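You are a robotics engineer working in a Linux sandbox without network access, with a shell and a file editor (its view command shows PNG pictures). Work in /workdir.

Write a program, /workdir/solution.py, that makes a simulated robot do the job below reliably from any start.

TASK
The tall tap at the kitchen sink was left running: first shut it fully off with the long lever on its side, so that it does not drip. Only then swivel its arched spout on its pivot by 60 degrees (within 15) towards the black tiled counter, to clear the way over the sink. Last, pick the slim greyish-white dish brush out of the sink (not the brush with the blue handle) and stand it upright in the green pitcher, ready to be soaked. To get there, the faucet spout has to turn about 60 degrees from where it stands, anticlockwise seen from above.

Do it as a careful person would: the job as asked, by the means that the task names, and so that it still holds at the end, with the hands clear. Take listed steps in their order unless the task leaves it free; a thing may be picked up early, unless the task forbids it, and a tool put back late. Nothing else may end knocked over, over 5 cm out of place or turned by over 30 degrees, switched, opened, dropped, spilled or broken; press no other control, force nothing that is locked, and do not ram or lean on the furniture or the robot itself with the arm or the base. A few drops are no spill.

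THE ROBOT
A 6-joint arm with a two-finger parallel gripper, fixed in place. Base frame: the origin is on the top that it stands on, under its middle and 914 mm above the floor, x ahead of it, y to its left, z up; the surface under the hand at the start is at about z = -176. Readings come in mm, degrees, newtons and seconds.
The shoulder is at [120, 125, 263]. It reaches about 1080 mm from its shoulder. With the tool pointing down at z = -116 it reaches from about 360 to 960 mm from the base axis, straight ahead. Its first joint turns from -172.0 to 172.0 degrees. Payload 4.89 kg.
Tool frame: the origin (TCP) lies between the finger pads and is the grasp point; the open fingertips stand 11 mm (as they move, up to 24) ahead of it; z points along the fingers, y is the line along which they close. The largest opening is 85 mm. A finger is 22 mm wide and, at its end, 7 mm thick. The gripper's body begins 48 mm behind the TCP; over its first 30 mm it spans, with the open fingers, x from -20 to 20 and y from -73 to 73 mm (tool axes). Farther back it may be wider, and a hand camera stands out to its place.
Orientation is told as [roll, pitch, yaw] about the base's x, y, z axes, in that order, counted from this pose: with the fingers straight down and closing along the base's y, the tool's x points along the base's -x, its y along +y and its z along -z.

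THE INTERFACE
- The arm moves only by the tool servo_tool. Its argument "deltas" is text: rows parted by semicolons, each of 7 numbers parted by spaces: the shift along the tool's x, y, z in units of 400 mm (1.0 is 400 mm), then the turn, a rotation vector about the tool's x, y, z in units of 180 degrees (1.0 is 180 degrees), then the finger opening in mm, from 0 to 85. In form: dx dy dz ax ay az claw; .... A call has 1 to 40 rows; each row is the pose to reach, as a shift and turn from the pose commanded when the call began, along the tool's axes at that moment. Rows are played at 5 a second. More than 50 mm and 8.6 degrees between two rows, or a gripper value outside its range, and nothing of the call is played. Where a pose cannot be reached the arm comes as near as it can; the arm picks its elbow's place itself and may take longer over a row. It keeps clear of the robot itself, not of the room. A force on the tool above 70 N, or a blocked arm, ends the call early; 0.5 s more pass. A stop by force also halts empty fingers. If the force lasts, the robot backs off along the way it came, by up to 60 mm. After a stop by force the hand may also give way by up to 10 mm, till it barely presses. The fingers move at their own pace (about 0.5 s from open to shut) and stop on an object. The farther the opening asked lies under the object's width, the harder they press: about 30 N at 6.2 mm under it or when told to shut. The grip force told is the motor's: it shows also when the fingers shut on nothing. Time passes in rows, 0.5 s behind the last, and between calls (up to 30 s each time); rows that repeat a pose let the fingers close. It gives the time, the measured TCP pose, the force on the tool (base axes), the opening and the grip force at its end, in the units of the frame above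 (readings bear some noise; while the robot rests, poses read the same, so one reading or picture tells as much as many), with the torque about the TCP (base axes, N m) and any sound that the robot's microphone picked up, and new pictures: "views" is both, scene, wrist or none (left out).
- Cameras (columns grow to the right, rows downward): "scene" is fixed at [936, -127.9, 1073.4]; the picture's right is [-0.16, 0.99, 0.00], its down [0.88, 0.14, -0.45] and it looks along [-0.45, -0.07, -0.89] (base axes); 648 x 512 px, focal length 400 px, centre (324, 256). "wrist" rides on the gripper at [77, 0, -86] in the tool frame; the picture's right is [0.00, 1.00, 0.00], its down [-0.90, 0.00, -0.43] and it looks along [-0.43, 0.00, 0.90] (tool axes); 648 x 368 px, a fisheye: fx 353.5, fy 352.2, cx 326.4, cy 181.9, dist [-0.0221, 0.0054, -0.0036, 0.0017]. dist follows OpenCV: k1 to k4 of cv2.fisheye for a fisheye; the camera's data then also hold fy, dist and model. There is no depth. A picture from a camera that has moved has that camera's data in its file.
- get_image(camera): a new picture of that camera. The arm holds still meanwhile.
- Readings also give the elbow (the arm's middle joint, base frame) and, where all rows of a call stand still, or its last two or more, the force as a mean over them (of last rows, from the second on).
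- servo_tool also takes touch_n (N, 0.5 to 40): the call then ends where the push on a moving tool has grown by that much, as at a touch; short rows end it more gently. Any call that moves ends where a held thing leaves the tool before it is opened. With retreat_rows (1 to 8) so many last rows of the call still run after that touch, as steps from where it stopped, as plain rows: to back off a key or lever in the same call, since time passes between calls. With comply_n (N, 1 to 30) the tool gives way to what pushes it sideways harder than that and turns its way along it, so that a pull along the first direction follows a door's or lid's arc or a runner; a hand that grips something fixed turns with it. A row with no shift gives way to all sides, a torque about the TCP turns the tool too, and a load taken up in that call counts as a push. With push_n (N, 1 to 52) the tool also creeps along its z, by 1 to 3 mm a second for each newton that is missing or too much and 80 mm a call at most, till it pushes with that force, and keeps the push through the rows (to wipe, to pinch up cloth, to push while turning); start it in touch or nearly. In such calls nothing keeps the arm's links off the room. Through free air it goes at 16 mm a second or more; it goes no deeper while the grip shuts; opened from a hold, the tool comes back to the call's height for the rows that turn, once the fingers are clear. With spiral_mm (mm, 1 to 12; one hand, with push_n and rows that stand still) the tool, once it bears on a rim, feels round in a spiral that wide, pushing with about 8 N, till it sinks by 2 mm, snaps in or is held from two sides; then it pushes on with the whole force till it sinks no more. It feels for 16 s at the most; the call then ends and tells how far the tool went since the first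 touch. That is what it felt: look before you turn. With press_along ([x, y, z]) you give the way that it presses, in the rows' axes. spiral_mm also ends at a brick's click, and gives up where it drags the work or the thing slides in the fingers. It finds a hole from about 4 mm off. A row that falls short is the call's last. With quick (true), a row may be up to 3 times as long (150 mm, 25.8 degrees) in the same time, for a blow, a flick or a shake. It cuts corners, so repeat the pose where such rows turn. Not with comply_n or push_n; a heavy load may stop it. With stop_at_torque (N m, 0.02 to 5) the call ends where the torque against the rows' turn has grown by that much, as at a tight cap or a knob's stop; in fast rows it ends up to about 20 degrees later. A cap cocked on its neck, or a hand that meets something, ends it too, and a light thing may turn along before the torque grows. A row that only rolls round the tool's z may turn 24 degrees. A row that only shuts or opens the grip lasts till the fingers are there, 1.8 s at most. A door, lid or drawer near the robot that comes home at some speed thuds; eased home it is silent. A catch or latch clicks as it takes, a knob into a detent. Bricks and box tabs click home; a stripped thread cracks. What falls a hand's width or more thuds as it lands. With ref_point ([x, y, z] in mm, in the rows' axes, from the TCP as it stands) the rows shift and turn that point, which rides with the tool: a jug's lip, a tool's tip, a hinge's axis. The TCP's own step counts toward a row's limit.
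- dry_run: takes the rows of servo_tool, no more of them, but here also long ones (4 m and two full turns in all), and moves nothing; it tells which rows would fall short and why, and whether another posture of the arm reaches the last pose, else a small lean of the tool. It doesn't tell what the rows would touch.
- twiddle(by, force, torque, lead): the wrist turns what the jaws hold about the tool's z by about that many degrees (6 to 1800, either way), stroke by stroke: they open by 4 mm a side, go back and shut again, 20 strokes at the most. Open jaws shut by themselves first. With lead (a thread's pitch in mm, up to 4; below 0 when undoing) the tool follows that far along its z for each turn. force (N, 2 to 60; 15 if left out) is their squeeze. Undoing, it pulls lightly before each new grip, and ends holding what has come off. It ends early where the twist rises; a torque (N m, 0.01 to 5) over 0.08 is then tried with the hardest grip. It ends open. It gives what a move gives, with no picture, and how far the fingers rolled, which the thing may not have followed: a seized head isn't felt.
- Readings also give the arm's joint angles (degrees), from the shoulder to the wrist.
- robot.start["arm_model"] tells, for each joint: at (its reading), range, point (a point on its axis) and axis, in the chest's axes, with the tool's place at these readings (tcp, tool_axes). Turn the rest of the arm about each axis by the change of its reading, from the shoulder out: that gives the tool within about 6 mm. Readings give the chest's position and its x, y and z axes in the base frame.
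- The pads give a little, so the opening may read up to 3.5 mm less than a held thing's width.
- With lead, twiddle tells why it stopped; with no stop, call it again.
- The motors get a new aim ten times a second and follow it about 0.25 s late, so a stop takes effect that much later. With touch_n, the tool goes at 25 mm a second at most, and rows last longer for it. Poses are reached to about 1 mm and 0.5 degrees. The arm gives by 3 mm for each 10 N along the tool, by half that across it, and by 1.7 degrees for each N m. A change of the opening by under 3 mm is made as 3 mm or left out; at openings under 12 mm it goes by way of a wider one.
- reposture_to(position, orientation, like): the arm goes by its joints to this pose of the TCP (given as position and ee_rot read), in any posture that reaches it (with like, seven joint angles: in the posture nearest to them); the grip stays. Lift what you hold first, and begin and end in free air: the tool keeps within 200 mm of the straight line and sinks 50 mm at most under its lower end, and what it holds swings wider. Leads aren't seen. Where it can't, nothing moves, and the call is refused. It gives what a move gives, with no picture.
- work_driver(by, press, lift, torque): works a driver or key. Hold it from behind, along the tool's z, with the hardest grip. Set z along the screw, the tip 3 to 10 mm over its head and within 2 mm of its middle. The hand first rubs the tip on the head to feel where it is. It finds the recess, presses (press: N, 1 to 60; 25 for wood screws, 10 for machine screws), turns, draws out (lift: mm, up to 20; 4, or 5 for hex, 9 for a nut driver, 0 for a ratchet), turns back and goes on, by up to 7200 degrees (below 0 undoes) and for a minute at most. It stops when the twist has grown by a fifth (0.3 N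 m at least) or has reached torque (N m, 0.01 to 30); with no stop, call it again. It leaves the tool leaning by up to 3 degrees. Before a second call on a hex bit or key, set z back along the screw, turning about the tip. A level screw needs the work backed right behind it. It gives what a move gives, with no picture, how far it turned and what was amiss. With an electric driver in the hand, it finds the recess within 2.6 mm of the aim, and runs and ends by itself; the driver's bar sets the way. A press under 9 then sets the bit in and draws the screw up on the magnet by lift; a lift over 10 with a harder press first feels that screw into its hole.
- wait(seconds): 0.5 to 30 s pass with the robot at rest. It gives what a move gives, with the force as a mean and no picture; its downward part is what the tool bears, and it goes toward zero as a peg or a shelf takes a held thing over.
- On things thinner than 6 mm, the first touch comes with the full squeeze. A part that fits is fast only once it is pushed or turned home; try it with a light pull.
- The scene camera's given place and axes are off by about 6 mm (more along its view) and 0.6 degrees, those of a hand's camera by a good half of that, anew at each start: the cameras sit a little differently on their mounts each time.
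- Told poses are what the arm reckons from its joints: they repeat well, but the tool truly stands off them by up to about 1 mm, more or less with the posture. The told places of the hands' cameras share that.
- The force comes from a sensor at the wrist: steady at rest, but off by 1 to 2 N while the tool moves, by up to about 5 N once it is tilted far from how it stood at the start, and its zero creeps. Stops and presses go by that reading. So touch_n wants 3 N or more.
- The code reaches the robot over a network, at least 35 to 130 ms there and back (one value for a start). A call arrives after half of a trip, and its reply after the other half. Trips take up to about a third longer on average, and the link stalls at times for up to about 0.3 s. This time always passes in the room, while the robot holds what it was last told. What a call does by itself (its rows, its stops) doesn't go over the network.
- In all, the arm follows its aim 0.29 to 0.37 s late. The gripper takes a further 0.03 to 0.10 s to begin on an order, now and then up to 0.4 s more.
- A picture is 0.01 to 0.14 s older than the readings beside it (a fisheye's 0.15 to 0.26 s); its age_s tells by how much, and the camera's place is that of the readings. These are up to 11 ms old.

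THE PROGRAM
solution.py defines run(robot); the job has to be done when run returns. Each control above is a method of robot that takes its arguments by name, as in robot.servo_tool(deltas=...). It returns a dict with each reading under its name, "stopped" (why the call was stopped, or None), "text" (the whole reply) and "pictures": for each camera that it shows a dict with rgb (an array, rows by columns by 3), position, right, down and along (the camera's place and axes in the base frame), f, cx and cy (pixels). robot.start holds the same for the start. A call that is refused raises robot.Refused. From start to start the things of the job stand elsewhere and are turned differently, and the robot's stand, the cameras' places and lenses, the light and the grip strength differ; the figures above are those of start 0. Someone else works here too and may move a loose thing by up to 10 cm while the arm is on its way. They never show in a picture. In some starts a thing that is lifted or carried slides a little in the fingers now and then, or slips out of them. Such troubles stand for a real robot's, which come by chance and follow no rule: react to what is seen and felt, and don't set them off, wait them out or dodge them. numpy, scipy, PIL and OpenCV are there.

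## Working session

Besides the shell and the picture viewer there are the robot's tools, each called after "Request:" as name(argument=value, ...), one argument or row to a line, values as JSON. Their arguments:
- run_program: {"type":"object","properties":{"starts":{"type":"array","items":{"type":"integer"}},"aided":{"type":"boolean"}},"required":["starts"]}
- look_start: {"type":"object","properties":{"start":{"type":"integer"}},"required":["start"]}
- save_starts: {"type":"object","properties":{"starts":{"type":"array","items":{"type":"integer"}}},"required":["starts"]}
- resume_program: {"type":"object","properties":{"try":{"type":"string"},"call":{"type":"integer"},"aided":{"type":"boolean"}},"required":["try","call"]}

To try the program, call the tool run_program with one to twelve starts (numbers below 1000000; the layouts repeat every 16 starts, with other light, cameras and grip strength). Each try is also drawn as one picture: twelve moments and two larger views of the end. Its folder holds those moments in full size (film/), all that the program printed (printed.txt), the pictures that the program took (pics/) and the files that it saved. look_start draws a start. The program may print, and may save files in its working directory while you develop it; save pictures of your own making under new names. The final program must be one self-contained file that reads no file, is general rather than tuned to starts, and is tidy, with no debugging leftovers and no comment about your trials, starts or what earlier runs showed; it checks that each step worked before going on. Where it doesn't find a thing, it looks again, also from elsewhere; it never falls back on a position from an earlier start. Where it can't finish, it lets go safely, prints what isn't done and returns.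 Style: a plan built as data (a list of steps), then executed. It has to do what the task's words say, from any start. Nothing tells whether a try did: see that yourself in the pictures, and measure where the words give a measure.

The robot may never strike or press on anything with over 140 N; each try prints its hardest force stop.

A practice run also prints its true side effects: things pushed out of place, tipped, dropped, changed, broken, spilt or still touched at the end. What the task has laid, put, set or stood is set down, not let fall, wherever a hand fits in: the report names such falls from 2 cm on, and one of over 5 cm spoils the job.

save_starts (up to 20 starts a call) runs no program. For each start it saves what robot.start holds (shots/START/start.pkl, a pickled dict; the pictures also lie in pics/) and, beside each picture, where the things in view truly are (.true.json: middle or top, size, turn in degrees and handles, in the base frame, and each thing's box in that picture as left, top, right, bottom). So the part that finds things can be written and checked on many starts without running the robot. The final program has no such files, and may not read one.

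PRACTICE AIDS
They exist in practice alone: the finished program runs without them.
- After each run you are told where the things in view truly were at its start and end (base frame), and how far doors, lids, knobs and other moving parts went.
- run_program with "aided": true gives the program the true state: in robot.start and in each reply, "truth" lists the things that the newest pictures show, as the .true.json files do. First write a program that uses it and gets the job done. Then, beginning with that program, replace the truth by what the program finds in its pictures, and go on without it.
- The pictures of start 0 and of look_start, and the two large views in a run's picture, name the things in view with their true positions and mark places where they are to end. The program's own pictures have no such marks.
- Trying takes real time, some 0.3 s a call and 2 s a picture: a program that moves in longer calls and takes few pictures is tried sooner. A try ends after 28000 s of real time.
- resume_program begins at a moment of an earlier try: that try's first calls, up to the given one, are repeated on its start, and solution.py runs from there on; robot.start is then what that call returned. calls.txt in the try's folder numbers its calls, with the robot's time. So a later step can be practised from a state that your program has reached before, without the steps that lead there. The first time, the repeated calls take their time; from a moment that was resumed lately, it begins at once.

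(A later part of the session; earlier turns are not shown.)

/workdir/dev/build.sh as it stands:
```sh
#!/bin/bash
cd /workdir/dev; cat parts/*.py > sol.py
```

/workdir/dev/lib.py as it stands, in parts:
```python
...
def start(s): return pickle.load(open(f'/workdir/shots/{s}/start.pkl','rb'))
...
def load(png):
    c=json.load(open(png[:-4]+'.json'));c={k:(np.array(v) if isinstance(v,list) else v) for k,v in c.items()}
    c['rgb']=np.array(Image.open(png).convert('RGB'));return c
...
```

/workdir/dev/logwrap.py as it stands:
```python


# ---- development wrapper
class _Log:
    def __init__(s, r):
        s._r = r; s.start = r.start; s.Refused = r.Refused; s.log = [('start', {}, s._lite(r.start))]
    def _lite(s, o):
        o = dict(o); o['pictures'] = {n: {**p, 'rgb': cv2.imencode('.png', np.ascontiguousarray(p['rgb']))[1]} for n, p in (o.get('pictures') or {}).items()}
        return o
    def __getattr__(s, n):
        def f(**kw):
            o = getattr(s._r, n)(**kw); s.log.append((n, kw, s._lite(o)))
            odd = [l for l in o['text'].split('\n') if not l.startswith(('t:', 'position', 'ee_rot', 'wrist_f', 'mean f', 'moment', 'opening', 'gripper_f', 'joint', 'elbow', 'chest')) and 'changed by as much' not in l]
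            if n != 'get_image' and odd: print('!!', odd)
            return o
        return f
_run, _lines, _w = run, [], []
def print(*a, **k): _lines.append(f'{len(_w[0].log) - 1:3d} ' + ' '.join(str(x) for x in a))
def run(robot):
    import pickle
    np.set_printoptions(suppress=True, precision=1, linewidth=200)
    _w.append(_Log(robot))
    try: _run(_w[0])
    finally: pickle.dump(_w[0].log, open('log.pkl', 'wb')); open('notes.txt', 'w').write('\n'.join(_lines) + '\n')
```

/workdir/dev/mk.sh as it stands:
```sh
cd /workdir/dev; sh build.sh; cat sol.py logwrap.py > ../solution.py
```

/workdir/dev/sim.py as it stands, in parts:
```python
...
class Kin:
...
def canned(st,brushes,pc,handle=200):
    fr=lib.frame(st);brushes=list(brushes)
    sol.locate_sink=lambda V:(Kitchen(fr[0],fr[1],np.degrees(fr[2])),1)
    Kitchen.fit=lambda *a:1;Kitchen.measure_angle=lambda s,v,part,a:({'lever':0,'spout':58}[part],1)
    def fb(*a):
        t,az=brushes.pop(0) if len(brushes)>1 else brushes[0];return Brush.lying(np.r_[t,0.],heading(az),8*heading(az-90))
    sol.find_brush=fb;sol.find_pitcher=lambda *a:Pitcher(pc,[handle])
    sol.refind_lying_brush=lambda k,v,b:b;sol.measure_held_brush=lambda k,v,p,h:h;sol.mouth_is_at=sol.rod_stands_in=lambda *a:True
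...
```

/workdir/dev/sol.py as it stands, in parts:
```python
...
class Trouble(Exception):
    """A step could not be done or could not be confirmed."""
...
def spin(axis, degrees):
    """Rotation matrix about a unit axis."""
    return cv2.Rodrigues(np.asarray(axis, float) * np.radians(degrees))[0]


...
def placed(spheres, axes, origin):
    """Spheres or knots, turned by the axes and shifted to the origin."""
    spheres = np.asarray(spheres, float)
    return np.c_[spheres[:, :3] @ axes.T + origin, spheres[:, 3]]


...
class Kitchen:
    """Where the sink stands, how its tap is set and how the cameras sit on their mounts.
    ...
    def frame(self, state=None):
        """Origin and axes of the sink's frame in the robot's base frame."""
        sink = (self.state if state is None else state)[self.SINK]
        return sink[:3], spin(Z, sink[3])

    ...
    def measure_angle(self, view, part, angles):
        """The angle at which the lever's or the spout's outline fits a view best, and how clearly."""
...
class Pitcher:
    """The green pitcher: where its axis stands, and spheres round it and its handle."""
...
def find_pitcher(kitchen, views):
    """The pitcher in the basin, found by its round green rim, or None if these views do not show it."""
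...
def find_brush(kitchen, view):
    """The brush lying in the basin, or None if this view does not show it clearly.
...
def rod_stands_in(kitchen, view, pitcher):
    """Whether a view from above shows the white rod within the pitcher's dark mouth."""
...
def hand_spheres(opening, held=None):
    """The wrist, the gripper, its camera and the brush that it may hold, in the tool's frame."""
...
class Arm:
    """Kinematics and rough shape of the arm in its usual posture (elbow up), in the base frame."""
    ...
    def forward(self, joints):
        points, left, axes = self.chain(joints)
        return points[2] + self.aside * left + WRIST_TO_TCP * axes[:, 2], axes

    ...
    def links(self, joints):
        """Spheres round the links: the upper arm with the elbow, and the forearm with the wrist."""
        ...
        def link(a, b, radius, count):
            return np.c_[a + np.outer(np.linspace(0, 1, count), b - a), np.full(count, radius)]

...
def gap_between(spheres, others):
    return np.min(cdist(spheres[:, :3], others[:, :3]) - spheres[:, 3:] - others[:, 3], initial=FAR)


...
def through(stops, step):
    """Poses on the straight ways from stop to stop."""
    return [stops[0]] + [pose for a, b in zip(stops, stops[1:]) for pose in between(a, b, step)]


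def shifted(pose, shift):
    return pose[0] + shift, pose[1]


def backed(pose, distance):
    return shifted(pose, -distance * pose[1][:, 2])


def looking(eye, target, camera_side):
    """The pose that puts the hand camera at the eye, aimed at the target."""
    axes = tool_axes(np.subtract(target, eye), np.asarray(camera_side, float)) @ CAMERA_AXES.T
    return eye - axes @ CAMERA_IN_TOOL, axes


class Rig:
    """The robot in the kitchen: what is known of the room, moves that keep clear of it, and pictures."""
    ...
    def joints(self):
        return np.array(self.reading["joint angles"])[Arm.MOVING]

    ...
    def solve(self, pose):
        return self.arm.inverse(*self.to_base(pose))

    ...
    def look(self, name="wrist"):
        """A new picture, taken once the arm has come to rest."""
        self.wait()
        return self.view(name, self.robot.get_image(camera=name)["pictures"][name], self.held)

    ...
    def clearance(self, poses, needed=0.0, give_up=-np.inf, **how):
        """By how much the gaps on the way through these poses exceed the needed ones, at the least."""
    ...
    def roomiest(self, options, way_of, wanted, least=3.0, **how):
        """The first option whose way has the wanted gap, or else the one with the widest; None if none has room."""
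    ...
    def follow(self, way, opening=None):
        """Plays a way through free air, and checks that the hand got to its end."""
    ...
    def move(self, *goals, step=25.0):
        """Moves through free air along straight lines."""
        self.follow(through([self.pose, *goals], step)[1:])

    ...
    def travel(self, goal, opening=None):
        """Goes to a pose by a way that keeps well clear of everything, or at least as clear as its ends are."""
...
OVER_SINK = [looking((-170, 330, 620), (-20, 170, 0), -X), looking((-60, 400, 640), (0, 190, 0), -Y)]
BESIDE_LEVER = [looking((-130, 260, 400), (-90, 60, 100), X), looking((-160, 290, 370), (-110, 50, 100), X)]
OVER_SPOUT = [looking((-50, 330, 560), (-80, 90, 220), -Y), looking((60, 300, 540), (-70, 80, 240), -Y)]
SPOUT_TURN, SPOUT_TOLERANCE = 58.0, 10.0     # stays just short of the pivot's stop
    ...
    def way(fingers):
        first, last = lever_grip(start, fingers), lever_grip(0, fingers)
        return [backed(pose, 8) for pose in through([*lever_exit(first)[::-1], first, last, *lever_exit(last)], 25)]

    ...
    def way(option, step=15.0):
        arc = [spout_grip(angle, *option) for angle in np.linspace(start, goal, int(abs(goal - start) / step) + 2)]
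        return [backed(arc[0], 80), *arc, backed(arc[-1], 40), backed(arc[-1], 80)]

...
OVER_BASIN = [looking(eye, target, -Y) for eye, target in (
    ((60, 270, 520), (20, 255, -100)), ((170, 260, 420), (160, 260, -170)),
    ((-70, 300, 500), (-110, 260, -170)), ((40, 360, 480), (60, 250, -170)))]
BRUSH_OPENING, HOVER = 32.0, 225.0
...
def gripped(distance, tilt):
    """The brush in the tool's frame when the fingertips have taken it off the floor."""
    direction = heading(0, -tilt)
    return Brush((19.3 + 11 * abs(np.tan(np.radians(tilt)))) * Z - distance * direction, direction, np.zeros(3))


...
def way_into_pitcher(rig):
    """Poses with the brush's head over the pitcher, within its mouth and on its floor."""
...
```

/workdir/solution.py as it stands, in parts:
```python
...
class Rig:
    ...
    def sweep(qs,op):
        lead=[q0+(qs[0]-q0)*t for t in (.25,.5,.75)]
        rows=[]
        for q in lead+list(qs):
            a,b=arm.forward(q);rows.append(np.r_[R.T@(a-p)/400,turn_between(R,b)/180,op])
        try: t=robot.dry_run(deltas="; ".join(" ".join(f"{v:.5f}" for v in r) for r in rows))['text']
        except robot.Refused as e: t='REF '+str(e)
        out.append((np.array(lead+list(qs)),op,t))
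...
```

```bash
cd /workdir/dev; cat > t1.py <<'E'
from dv import *
O=pickle.load(open('/workdir/runs/012_start0/sweep.pkl','rb'));arm=Arm(lib.start(0))
for Q,op,t in O:
    m=re.search(r'\(row (\d+): ([^;]*)',t)
    if not m: print(Q[3][3:],Q[-1][3:],t[:40]);continue
    q=Q[int(m.group(1))-1];p,ax=arm.forward(q)
    H=hand_spheres(op);H=placed(H[H[:,2]>-160],ax,p);up,lo=arm.links(q)
    print(q[3:],m.group(1),m.group(2)[:38],'self %.0f %.0f %.0f'%(gap_between(H,up),gap_between(H,lo[:20]),gap_between(H,lo[20:28])))
E
python t1.py
```

```text
[  50.  122. -165.] 15 joint 6 at its end (1 is at the should self 286 68 42
[  50.  152. -135.] 30 the arm would meet the robot's body self 318 36 26
[  50.  154. -105.] 31 the arm would meet the robot's body self 315 34 26
[ 50. 162. -75.] 35 the arm would meet the robot's body self 314 26 21
[ 50. 100. -45.] [ 50. 168. -45.] every row is in reach
[ 50. 100. -15.] [ 50. 168. -15.] every row is in reach
[ 50. 100.  15.] [ 50. 168.  15.] every row is in reach
[ 50. 152.  45.] 30 the arm would meet the robot's body self 283 36 26
[ 50. 154.  75.] 31 the arm would meet the robot's body self 309 34 26
[ 50. 164. 105.] 36 the arm would meet the robot's body self 317 26 21
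[ 50. 100. 135.] [ 50. 168. 135.] every row is in reach
[ 50. 100. 165.] [ 50. 168. 165.] every row is in reach
[  80.  164. -165.] 36 the arm would meet the robot's body self 364 15 14
[  80.  150. -135.] 29 the arm would meet the robot's body self 371 38 27
[  80.  152. -105.] 30 the arm would meet the robot's body self 356 36 26
[ 80. 162. -75.] 35 the arm would meet the robot's body self 356 26 21
[ 80. 100. -45.] [ 80. 168. -45.] every row is in reach
[ 80. 100. -15.] [ 80. 168. -15.] every row is in reach
[ 80. 100.  15.] [ 80. 168.  15.] every row is in reach
[ 80. 150.  45.] 29 the arm would meet the robot's body self 347 38 27
[ 80. 152.  75.] 30 the arm would meet the robot's body self 356 36 26
[ 80. 162. 105.] 35 the arm would meet the robot's body self 356 27 22
[ 80. 100. 135.] [ 80. 168. 135.] every row is in reach
[ 80. 100. 165.] [ 80. 168. 165.] every row is in reach
[ 115.  100. -165.] [ 115.  168. -165.] every row is in reach
[ 115.  148. -135.] 28 the arm would meet the robot's body self 401 40 28
[ 115.  148. -105.] 28 the arm would meet the robot's body self 398 40 28
[115. 160. -75.] 34 the arm would meet the robot's body self 372 25 19
[115. 100. -45.] [115. 168. -45.] every row is in reach
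[115. 100. -15.] [115. 168. -15.] every row is in reach
[115. 100.  15.] [115. 168.  15.] every row is in reach
[115. 148.  45.] 28 the arm would meet the robot's body self 401 40 28
[115. 148.  75.] 28 the arm would meet the robot's body self 398 40 28
[115. 160. 105.] 34 the arm would meet the robot's body self 393 29 23
[115. 100. 135.] [115. 168. 135.] every row is in reach
[115. 100. 165.] [115. 168. 165.] every row is in reach
[ 160.  100. -165.] [ 160.  168. -165.] every row is in reach
[ 160.  148. -135.] 28 the arm would meet the robot's body self 374 40 28
[ 160.  148. -105.] 28 the arm would meet the robot's body self 370 40 28
[160. 158. -75.] 33 the arm would meet the robot's body self 323 24 17
[160. 100. -45.] [160. 168. -45.] every row is in reach
[160. 100. -15.] [160. 168. -15.] every row is in reach
[160. 100.  15.] [160. 168.  15.] every row is in reach
[160. 148.  45.] 28 the arm would meet the robot's body self 374 40 28
[160. 148.  75.] 28 the arm would meet the robot's body self 374 40 28
[160. 158. 105.] 33 the arm would meet the robot's body self 359 31 24
[160. 162. 135.] 35 joint 3 at its end (1 is at the should self 351 11 10
[160. 116. 165.] 12 joint 3 at its end (1 is at the should self 402 74 44
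[ 200.  168. -165.] 38 the arm would meet the robot's body self 286 10 9
[ 200.  152. -135.] 30 the arm would meet the robot's body self 299 36 26
[ 200.  152. -105.] 30 the arm would meet the robot's body self 280 36 26
[200. 160. -75.] 34 the arm would meet the robot's body self 262 8 19
[200. 100. -45.] [200. 168. -45.] every row is in reach
[200. 100. -15.] [200. 168. -15.] every row is in reach
[200. 168.  15.] 38 the arm would meet the robot's body self 286 -10 -11
[200. 152.  45.] 30 the arm would meet the robot's body self 309 36 26
[200. 152.  75.] 30 the arm would meet the robot's body self 309 36 26
[200. 156. 105.] 32 joint 3 at its end (1 is at the should self 304 30 25
[200. 130. 135.] 19 joint 3 at its end (1 is at the should self 334 48 38
[200. 104. 165.] 6 joint 3 at its end (1 is at the should self 351 87 48
[  70.   60. -165.] [ -58.   60. -165.] every row is in reach
[ 170.   60. -165.] 4 joint 3 at its end (1 is at the should self 389 129 52
[  70.   60. -110.] [ -58.   60. -110.] every row is in reach
[ 242.   60. -110.] 22 joint 3 at its end (1 is at the should self 257 122 52
[ 70.  60. -55.] [-58.  60. -55.] every row is in reach
[266.  60. -55.] 28 joint 3 at its end (1 is at the should self 209 107 52
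[70. 60.  0.] [-58.  60.   0.] every row is in reach
[170.  60.   0.] [270.  60.   0.] every row is in reach
[70. 60. 55.] [-58.  60.  55.] every row is in reach
[170.  60.  55.] [270.  60.  55.] every row is in reach
[-42.  60. 110.] 32 joint 3 at its end (1 is at the should self 94 91 52
[170.  60. 110.] [270.  60. 110.] every row is in reach
[ 46.  60. 165.] 10 joint 6 at its end (1 is at the should self 270 129 52
[170.  60. 165.] [270.  60. 165.] every row is in reach
[  70.   90. -165.] [ -58.   90. -165.] every row is in reach
[ 170.   90. -165.] [ 270.   90. -165.] every row is in reach
[  70.   90. -110.] [ -58.   90. -110.] every row is in reach
[ 170.   90. -110.] [ 270.   90. -110.] every row is in reach
[ 70.  90. -55.] [-58.  90. -55.] every row is in reach
[170.  90. -55.] [270.  90. -55.] every row is in reach
[70. 90.  0.] [-58.  90.   0.] every row is in reach
[170.  90.   0.] [270.  90.   0.] every row is in reach
[70. 90. 55.] [-58.  90.  55.] every row is in reach
[170.  90.  55.] [270.  90.  55.] every row is in reach
[ 70.  90. 110.] [-58.  90. 110.] every row is in reach
[170.  90. 110.] [270.  90. 110.] every row is in reach
[ 70.  90. 165.] [-58.  90. 165.] every row is in reach
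[170.  90. 165.] [270.  90. 165.] every row is in reach
[  46.  120. -165.] 10 joint 6 at its end (1 is at the should self 272 70 42
[ 170.  120. -165.] [ 270.  120. -165.] every row is in reach
[   2.  120. -110.] 21 the arm would meet the robot's body self 129 -2 42
[ 170.  120. -110.] [ 270.  120. -110.] every row is in reach
[ -6. 120. -55.] 23 the arm would meet the robot's body self 96 -20 36
[170. 120. -55.] [270. 120. -55.] every row is in reach
[-18. 120.   0.] 26 the arm would meet the robot's body self 71 -7 42
[170. 120.   0.] [270. 120.   0.] every row is in reach
[  2. 120.  55.] 21 the arm would meet the robot's body self 136 1 42
[266. 120.  55.] 28 joint 3 at its end (1 is at the should self 208 36 42
[ -6. 120. 110.] 23 the arm would meet the robot's body self 100 -11 42
[242. 120. 110.] 22 joint 3 at its end (1 is at the should self 256 60 42
[-14. 120. 165.] 25 the arm would meet the robot's body self 78 -17 42
[170. 120. 165.] 4 the arm would meet the robot's body self 389 70 42
```

```bash
cd /workdir/dev; cat > ed.py <<'E'
def sub(f,a,b,n=1):
    p=f'/workdir/dev/parts/{f}.py';s=open(p).read();assert s.count(a)>=1,(f,a);assert n==0 or s.count(a)==n,(f,a,s.count(a));open(p,'w').write(s.replace(a,b))
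E
cat > e1.py <<'E'
from ed import sub
sub('40_arm','''    MOVING = [0, 1, 3, 4, 5, 6]
''','''    MOVING = [0, 1, 3, 4, 5, 6]
    EASY = np.array([(-180, 180), (-180, 180), (12, 180), (20, 250), (15, 140), (-180, 180)])    # clear of itself
''')
sub('40_arm','''        self.range, points, axes = (np.array(model[key], float)[self.MOVING] for key in ("range", "point", "axis"))
''','''        limits, points, axes = (np.array(model[key], float)[self.MOVING] for key in ("range", "point", "axis"))
        self.lowest, self.highest = np.clip(limits + [3, -3], self.EASY[:, :1], self.EASY[:, 1:]).T
''')
sub('40_arm','''        within = np.all((joints > self.range[:, 0] + 3) & (joints < self.range[:, 1] - 3))
        return joints if within and joints[2] > 12 and 15 < joints[4] < 165 else None
''','''        return joints if np.all((joints > self.lowest) & (joints < self.highest)) else None
''')
sub('40_arm','''        lower = [link(elbow + 7 * left, bend + 7 * left, 40, 20), link(bend - 13 * left, bend + 127 * left, 41, 8),
''','''        lower = [link(elbow, bend - 22 * left, 50, 20), link(bend, bend + 127 * left, 41, 8),
''')
sub('50_motion','''        self.follow(way, opening)
''','''        self.follow(way, opening)

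    def views_from(self, lookouts):
        """A picture from each of these poses that the hand can get to."""
        for lookout in lookouts:
            try:
                self.travel(lookout, None if self.held else 85)
            except Trouble as trouble:
                print(f"a lookout is left out: {trouble}")
            else:
                yield self.look()
''')
sub('60_tap','''    for lookout in lookouts:
        rig.travel(lookout, 85)
        angle, clarity = rig.kitchen.measure_angle(rig.look(), part, angles)
''','''    for view in rig.views_from(lookouts):
        angle, clarity = rig.kitchen.measure_angle(view, part, angles)
''')
sub('60_tap','''OVER_SPOUT = [looking((-50, 330, 560), (-80, 90, 220), -Y), looking((60, 300, 540), (-70, 80, 240), -Y)]''','''OVER_SPOUT = [looking((-70, 230, 620), (-100, 80, 240), -Y), looking((-60, 300, 580), (-110, 80, 240), X)]''')
sub('60_tap','''    start, goal = rig.kitchen.spout, rig.spout_start + SPOUT_TURN
''','''    start, goal = rig.kitchen.spout, rig.spout_start + SPOUT_TURN
    if abs(goal - start) < 3:
        return
''')
sub('70_brush','''    for lookout in OVER_BASIN:
        rig.travel(lookout, 85)
        views.append(rig.look())
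        rig.brush = rig.brush or find_brush(rig.kitchen, views[-1])
        rig.pitcher = find_pitcher(rig.kitchen, views[-2:])
        rig.standing = bool(rig.pitcher and not rig.brush and rod_stands_in(rig.kitchen, views[-1], rig.pitcher))
''','''    for view in rig.views_from(OVER_BASIN):
        views.append(view)
        rig.brush = rig.brush or find_brush(rig.kitchen, view)
        rig.pitcher = find_pitcher(rig.kitchen, views[-2:])
        rig.standing = bool(rig.pitcher and not rig.brush and rod_stands_in(rig.kitchen, view, rig.pitcher))
''')
sub('70_brush','''    for back, height, aside in ((280, 300, -20), (280, 300, 20), (190, 400, -24), (190, 400, 24), (370, 340, -20)):
        eye = np.array([rig.pitcher.centre[0] - back, 290, height])
        lookout = looking(eye, eye + spin(Z, aside) @ (rig.pitcher.centre + 70 * Z - eye), -X)
        if rig.clearance([lookout], over_basin=True) > 20:
            rig.travel(lookout)
            pitcher = find_pitcher(rig.kitchen, [rig.look()])
            if pitcher:
                return pitcher
    raise Trouble("the pitcher is not seen")
''','''    def lookout(back, height, aside):
        eye = np.array([rig.pitcher.centre[0] - back, 290, height])
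        return looking(eye, eye + spin(Z, aside) @ (rig.pitcher.centre + 70 * Z - eye), -X)

    lookouts = [lookout(*place) for place in PITCHER_LOOKOUTS]
    for view in rig.views_from([pose for pose in lookouts if rig.clearance([pose], over_basin=True) > 25]):
        pitcher = find_pitcher(rig.kitchen, [view])
        if pitcher:
            return pitcher
    raise Trouble("the pitcher is not seen")


def way_out(pose):
    """The stops on the open hand's way from the standing brush: back, and up past its tail."""
    return [backed(pose, 70), shifted(backed(pose, 70), 150 * Z)]
''')
sub('70_brush','''BRUSH_OPENING, HOVER''','''# How far the camera stands short of the pitcher, how high, and by how many degrees it looks aside.
PITCHER_LOOKOUTS = [(280, 300, -20), (280, 300, 20), (190, 400, -24), (190, 400, 24), (370, 340, -20)]
BRUSH_OPENING, HOVER''')
sub('70_brush','''    option = rig.roomiest(options, lambda option: through(way(option), 40)[::-1], wanted=25, loaded=False)
''','''    option = rig.roomiest(options, in_and_out, wanted=28, loaded=False)
''')
sub('70_brush','''    options = [(azimuth, slant) for slant''','''    def in_and_out(option):
        stops = way(option)
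        return through([*stops, *way_out(stops[-1])], 40)

    options = [(azimuth, slant) for slant''')
sub('70_brush','''    rig.move(backed(rig.pose, 70), step=10)
    rig.move(shifted(rig.pose, 150 * Z))
''','''    back, up = way_out(rig.pose)
    rig.move(back, step=10)
    rig.move(up)
''')
sub('70_brush','''    for offset in ((-130, 0, 380), (-200, 60, 360)):
        rig.travel(looking(rig.pitcher.centre + offset, rig.pitcher.centre, -Y), 85)
        view = rig.look()
''','''    centre = rig.pitcher.centre
    for view in rig.views_from([looking(centre + offset, centre, -Y) for offset in ((-130, 0, 380), (-200, 60, 360))]):
''')
E
python e1.py; sh mk.sh
cat > t2.py <<'E'
from sim import *
for st in (0,5,6):
    canned(st,[((89,335),-90)],(259,309));r=Kin(st,True);rig=Rig(r);fr=lib.frame(st);rig.kitchen=Kitchen(fr[0],fr[1],np.degrees(fr[2]));rig.kitchen.state[4:6]=0,58
    print('start',st)
    for n,P in (('sink',OVER_SINK),('lever',BESIDE_LEVER),('spout',OVER_SPOUT),('basin',OVER_BASIN)):
        for p in P: print(n,rig.solve(p),rig.clearance([p],over_basin=True).round())
    out=[];sol.note=lambda *a:out.append(a)
    for held in (gripped(45,15),gripped(60,5),gripped(45,28)):
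      rig.held=held;rig.opening=0
      for v in (115,150,180,230,290,340):
        row=[]
        for u in (90,140,190,240,290,335):
            rig.pitcher=Pitcher((u,v),[200])
            try: way_into_pitcher(rig)
            except Trouble: pass
            row.append('%s %-10s'%(out[-1][0][9:],out[-1][1]))
        print(v,*row)
E
time python t2.py
```

```text
start 0
sink [-18.9  -1.8  80.5  71.3 107.5 -16.2] 132.0
sink [  4.6   0.7  87.9  89.5 133.9 -83.7] 140.0
lever [-44.4 -14.5 147.8 178.3  88.1 126.5] 30.0
lever [-43.3 -11.1 156.5 196.8  91.5 123. ] 37.0
spout [ -15.3   -3.1   98.6  107.3  136.  -112.3] 128.0
spout [-24.9 -18.1 113.5 127.8 109.5 143.9] 125.0
basin [ -10.8   15.5   82.    99.4  117.1 -102.1] 210.0
basin [ -10.2   32.8   71.9  108.6  115.3 -101.3] 204.0
basin [  -9.7   -1.5  105.1  105.6  119.1 -101.1] 131.0
basin [ -1.1  15.   92.  109.6 125.1 -91.3] 218.0
115 25 (-75, 16)  38 (-60, 8)   39 (-60, 8)   39 (-45, 8)   39 (-45, 8)   39 (-45, 8)  
150 30 (-60, 8)   31 (-60, 8)   39 (-45, 8)   39 (-45, 8)   38 (-30, 8)   39 (-30, 8)  
180 38 (-60, 12)  32 (-45, 8)   33 (-45, 8)   35 (-30, 8)   39 (-30, 8)   39 (-30, 8)  
230 32 (-45, 12)  33 (-45, 12)  29 (-30, 8)   30 (-30, 8)   32 (-15, 8)   39 (-15, 8)  
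290 30 (-30, 12)  28 (-15, 12)  33 (-15, 12)  38 (-15, 12)  38 (-15, 12)  37 (0, 8)    
340 26 (-15, 16)  26 (-15, 16)  26 (-15, 16)  35 (0, 12)    32 (0, 8)     33 (0, 8)    
115 5 (-60, 16)  19 (-60, 16)  20 (-60, 16)  23 (-45, 12)  23 (-45, 12)  23 (-45, 12) 
150 5 (-60, 16)  15 (-45, 16)  22 (-45, 16)  22 (-45, 16)  23 (-30, 8)   23 (-30, 8)  
180 8 (-45, 16)  9 (-45, 16)  11 (-30, 12)  23 (-30, 12)  23 (-30, 12)  23 (-30, 12) 
230 3            9 (-30, 16)  10 (-30, 16)  10 (-30, 16)  23 (-15, 8)   23 (-15, 8)  
290 3            3            9 (-15, 16)  9 (-15, 16)  22 (0, 16)    23 (0, 8)    
340 3            3            12 (0, 16)    14 (0, 16)    15 (0, 16)    15 (0, 16)   
115 36 (-75, 8)   42 (-75, 8)   42 (-60, 8)   33 (-45, 8)   42 (-45, 8)   30 (-30, 8)  
150 42 (-75, 8)   42 (-60, 8)   36 (-45, 8)   42 (-45, 8)   37 (-30, 8)   42 (-30, 8)  
180 42 (-60, 8)   32 (-45, 8)   42 (-45, 8)   35 (-30, 8)   42 (-30, 8)   42 (-30, 8)  
230 42 (-45, 8)   42 (-45, 8)   42 (-30, 8)   42 (-30, 8)   38 (-15, 8)   42 (-15, 8)  
290 42 (-30, 8)   42 (-30, 8)   35 (-15, 8)   42 (-15, 8)   42 (-15, 8)   42 (-15, 8)  
340 41 (-15, 8)   41 (-15, 8)   41 (-15, 8)   41 (-15, 8)   41 (-15, 8)   41 (-15, 8)  
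start 5
sink [-67.9   1.2  77.8  72.9 107.9 -20.3] 106.0
sink [-45.3   1.4  88.3  95.4 133.6 -90.4] 134.0
lever [-92.9  -8.6 143.6 179.9  85.6 124. ] 30.0
lever [-92.7  -5.5 152.4 198.3  88.1 120.2] 31.0
spout [ -64.5   -0.1   96.7  112.5  135.  -118.1] 112.0
spout [-74.6 -14.3 111.1 130.5 106.9 139.7] 86.0
basin [ -59.2   18.1   79.1  100.8  116.9 -106. ] 133.0
basin [ -58.2   35.6   67.7  108.6  115.  -104.6] 195.0
basin [ -59.2    0.8  103.4  108.7  118.8 -106.2] 120.0
basin [-50.1  16.7  90.6 112.5 124.8 -96.2] 149.0
115 38 (-75, 12)  39 (-60, 8)   39 (-60, 8)   39 (-45, 8)   39 (-45, 8)   31 (-30, 8)  
150 31 (-60, 12)  29 (-60, 8)   39 (-45, 8)   39 (-45, 8)   39 (-30, 8)   39 (-30, 8)  
180 38 (-60, 12)  30 (-45, 8)   31 (-45, 8)   37 (-30, 8)   39 (-30, 8)   39 (-30, 8)  
230 31 (-45, 12)  29 (-30, 12)  38 (-30, 12)  29 (-30, 8)   33 (-15, 8)   39 (-15, 8)  
290 29 (-30, 12)  30 (-15, 12)  36 (-15, 12)  38 (-15, 12)  38 (-15, 12)  39 (0, 8)    
340 26 (-15, 16)  28 (0, 16)    26 (-15, 16)  29 (0, 8)     31 (0, 8)     31 (0, 8)    
115 6 (-60, 16)  17 (-60, 16)  21 (-45, 12)  23 (-45, 12)  23 (-45, 12)  23 (-45, 12) 
150 3            16 (-45, 16)  21 (-45, 16)  22 (-45, 16)  23 (-30, 8)   23 (-30, 8)  
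180 6 (-45, 16)  7 (-45, 16)  16 (-30, 8)   23 (-30, 12)  23 (-30, 12)  23 (-30, 12) 
230 3            7 (-30, 16)  8 (-30, 16)  11 (-15, 16)  23 (-15, 8)   23 (-15, 8)  
290 3            5 (-15, 16)  7 (-15, 16)  8 (-15, 16)  22 (0, 16)    23 (0, 8)    
340 3            9 (0, 16)    10 (0, 16)    11 (0, 16)    13 (0, 16)    13 (0, 16)   
115 40 (-75, 8)   31 (-60, 8)   42 (-60, 8)   39 (-45, 8)   42 (-45, 8)   33 (-30, 8)  
150 29 (-60, 8)   42 (-60, 8)   39 (-45, 8)   42 (-45, 8)   41 (-30, 8)   42 (-30, 8)  
180 42 (-60, 8)   35 (-45, 8)   42 (-45, 8)   37 (-30, 8)   42 (-30, 8)   29 (-15, 8)  
230 42 (-45, 8)   42 (-45, 8)   42 (-30, 8)   42 (-30, 8)   41 (-15, 8)   42 (-15, 8)  
290 42 (-30, 8)   30 (-15, 8)   39 (-15, 8)   42 (-15, 8)   42 (-15, 8)   42 (-15, 8)  
340 41 (-15, 8)   41 (-15, 8)   41 (-15, 8)   41 (-15, 8)   41 (-15, 8)   41 (-15, 8)  
start 6
sink [-64.3  -6.3  84.7  71.1 107.5 -16.6] 109.0
sink [-39.1  -3.2  91.3  87.9 133.9 -81.8] 135.0
lever [-93.8 -22.3 152.  174.5  85.  123.3] 30.0
lever None -inf
spout [ -60.4   -7.7  102.8  106.9  136.  -112.4] 115.0
spout [-71.1 -23.2 116.7 126.2 108.9 142.8] 90.0
basin [ -55.6   11.1   87.5  100.4  117.1 -101.9] 130.0
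basin [ -55.    28.4   78.8  111.   115.3 -101. ] 176.0
basin [ -54.4   -5.9  109.2  105.   119.1 -100.7] 124.0
basin [-45.3  11.   96.8 109.9 125.1 -90.4] 144.0
115 27 (-75, 16)  39 (-60, 8)   39 (-60, 8)   39 (-45, 8)   39 (-45, 8)   29 (-30, 8)  
150 29 (-60, 8)   31 (-60, 8)   39 (-45, 8)   39 (-45, 8)   39 (-30, 8)   39 (-30, 8)  
180 38 (-60, 12)  31 (-45, 8)   32 (-45, 8)   38 (-30, 8)   39 (-30, 8)   39 (-30, 8)  
230 32 (-45, 12)  28 (-30, 8)   29 (-30, 8)   30 (-30, 8)   35 (-15, 8)   39 (-15, 8)  
290 30 (-30, 12)  29 (-15, 12)  33 (-15, 12)  38 (-15, 12)  38 (-15, 12)  39 (0, 8)    
340 26 (-15, 16)  26 (-15, 16)  26 (-15, 16)  36 (0, 12)    32 (0, 8)     33 (0, 8)    
115 7 (-60, 16)  19 (-60, 16)  22 (-45, 12)  23 (-45, 12)  23 (-45, 12)  23 (-45, 12) 
150 5 (-60, 16)  18 (-45, 16)  22 (-45, 16)  22 (-45, 16)  23 (-30, 8)   23 (-30, 8)  
180 3            9 (-45, 16)  12 (-30, 16)  23 (-30, 12)  23 (-30, 12)  23 (-30, 12) 
230 3            3            9 (-30, 16)  12 (-15, 16)  23 (-15, 8)   23 (-15, 8)  
290 3            3            8 (-15, 16)  9 (-15, 16)  22 (0, 16)    23 (0, 8)    
340 3            3            12 (0, 16)    13 (0, 16)    14 (0, 16)    15 (0, 16)   
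115 37 (-75, 8)   29 (-60, 8)   42 (-60, 8)   35 (-45, 8)   42 (-45, 8)   31 (-30, 8)  
150 42 (-75, 8)   42 (-60, 8)   39 (-45, 8)   42 (-45, 8)   41 (-30, 8)   42 (-30, 8)  
180 42 (-60, 8)   34 (-45, 8)   42 (-45, 8)   37 (-30, 8)   42 (-30, 8)   42 (-30, 8)  
230 42 (-45, 8)   42 (-45, 8)   42 (-30, 8)   42 (-30, 8)   41 (-15, 8)   42 (-15, 8)  
290 42 (-30, 8)   42 (-30, 8)   35 (-15, 8)   42 (-15, 8)   42 (-15, 8)   42 (-15, 8)  
340 41 (-15, 8)   41 (-15, 8)   41 (-15, 8)   41 (-15, 8)   41 (-15, 8)   41 (-15, 8)  
real	0m18.170s
user	0m17.690s
sys	0m0.126s
```

```bash
cd /workdir/dev; cat > e1.py <<'E'
from ed import sub
sub('70_brush','wanted=28, loaded=False','wanted=28, least=10, loaded=False')
sub('60_tap','looking((-160, 290, 370), (-110, 50, 100), X)','looking((-100, 300, 420), (-110, 50, 100), X)')
E
python e1.py; sh mk.sh; sed -i 's/for held in (.*):/for held in ():/' t2.py; python t2.py | grep lever; python sim.py 5 305 206 | tail -32; cat > ../dev/sm.sh <<'E'
# summary of a run
for d in /workdir/runs/$1_*; do echo "== $(basename $d)"; grep -v 'roomiest\|done: \|first\|stops so far: [0-9]*.\]$' $d/notes.txt | sed -e 's/\(fit [0-9.]*\).*/\1/' -e 's/  */ /g' | cut -c1-230 | tr '\n' '|'; echo; done
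E
```

```text
lever [-44.4 -14.5 147.8 178.3  88.1 126.5] 30.0
lever [-29.  -14.  140.6 167.8 107.1 136.2] 73.0
lever [-92.9  -8.6 143.6 179.9  85.6 124. ] 30.0
lever [-79.1  -9.5 137.6 170.3 103.7 132.2] 73.0
lever [-93.8 -22.3 152.  174.5  85.  123.3] 30.0
lever [-75.9 -20.5 144.6 165.8 105.8 134.6] 73.0
roomiest 12 
   -> 9 [ 428.6 -560.3   74.1] [ -62.4   41.1   95.9  142.1  106.  -108.1]
   -> 30 [ 428.6 -560.3  -70.9] [ -62.4   57.    93.9  156.1  106.  -108.1]
   -> 2 [ 428.6 -560.3  -70.9] [ -62.4   57.    93.9  156.1  106.  -108.1]
   -> 15 [ 428.6 -560.3 -140.9] [ -62.4   65.5   90.4  161.   106.  -108.1]
   -> 13 [ 428.6 -560.3 -158.9] [ -62.4   67.7   89.2  162.1  106.  -108.1]
floor False False [-0. -0. -8.]
   -> 2 [ 428.6 -560.3 -150.9] [ -62.4   66.7   89.8  161.6  106.  -108.1]
   -> 4 [ 428.6 -560.3 -150.9] [ -62.4   66.7   89.8  161.6  106.  -108.1]
   -> 5 [ 428.6 -560.3 -120.9] [ -62.4   63.    91.6  159.8  106.1 -108.1]
   -> 11 [ 428.6 -560.3   69.4] [ -62.4   41.6   95.9  142.6  106.1 -108.1]
done: pick up the brush
roomiest 4 
   -> 15 [ 417.8 -614.8  247.8] [-60.8  30.7  96.6 153.8 120.1 -27.6]
roomiest 39 (-30, 8)
roomiest 7 
   -> 11 [ 512.4 -789.4  285.5] [-66.6  51.6  75.8 194.2  97.7   3.3]
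roomiest 39 (-30, 8)
roomiest 10 
   -> 2 [ 512.4 -789.4  285.5] [-66.6  51.6  75.8 194.2  97.7   3.3]
   -> 40 [ 509.5 -778.7   89.8] [-66.5  70.2  73.2 210.1  97.9   3.4]
   -> 4 [ 509.1 -777.    75.5] [-66.4  71.7  72.6 211.1  97.9   3.4]
   -> 8 [ 509.1 -777.    63.5] [-66.4  73.   71.8 211.6  97.9   3.4]
seated [-11.1   6.4  -0. ]
done: set the brush down in the pitcher
   -> 4 [ 509.1 -777.    63.5] [-66.4  73.   71.8 211.6  97.9   3.4]
   -> 9 [ 492.4 -714.8   90.9] [-65.5  65.4  86.6 218.7  98.7   3.7]
   -> 8 [ 492.4 -714.8  240.9] [-65.5  48.6  91.4 206.7  98.7   3.7]
roomiest 51 
   -> 21 [ 473.7 -687.5  275.2] [ -63.    36.9   77.9  140.5  108.6 -108. ]
done: leave the brush standing in the pitcher
112.7 0.7940092086791992
```

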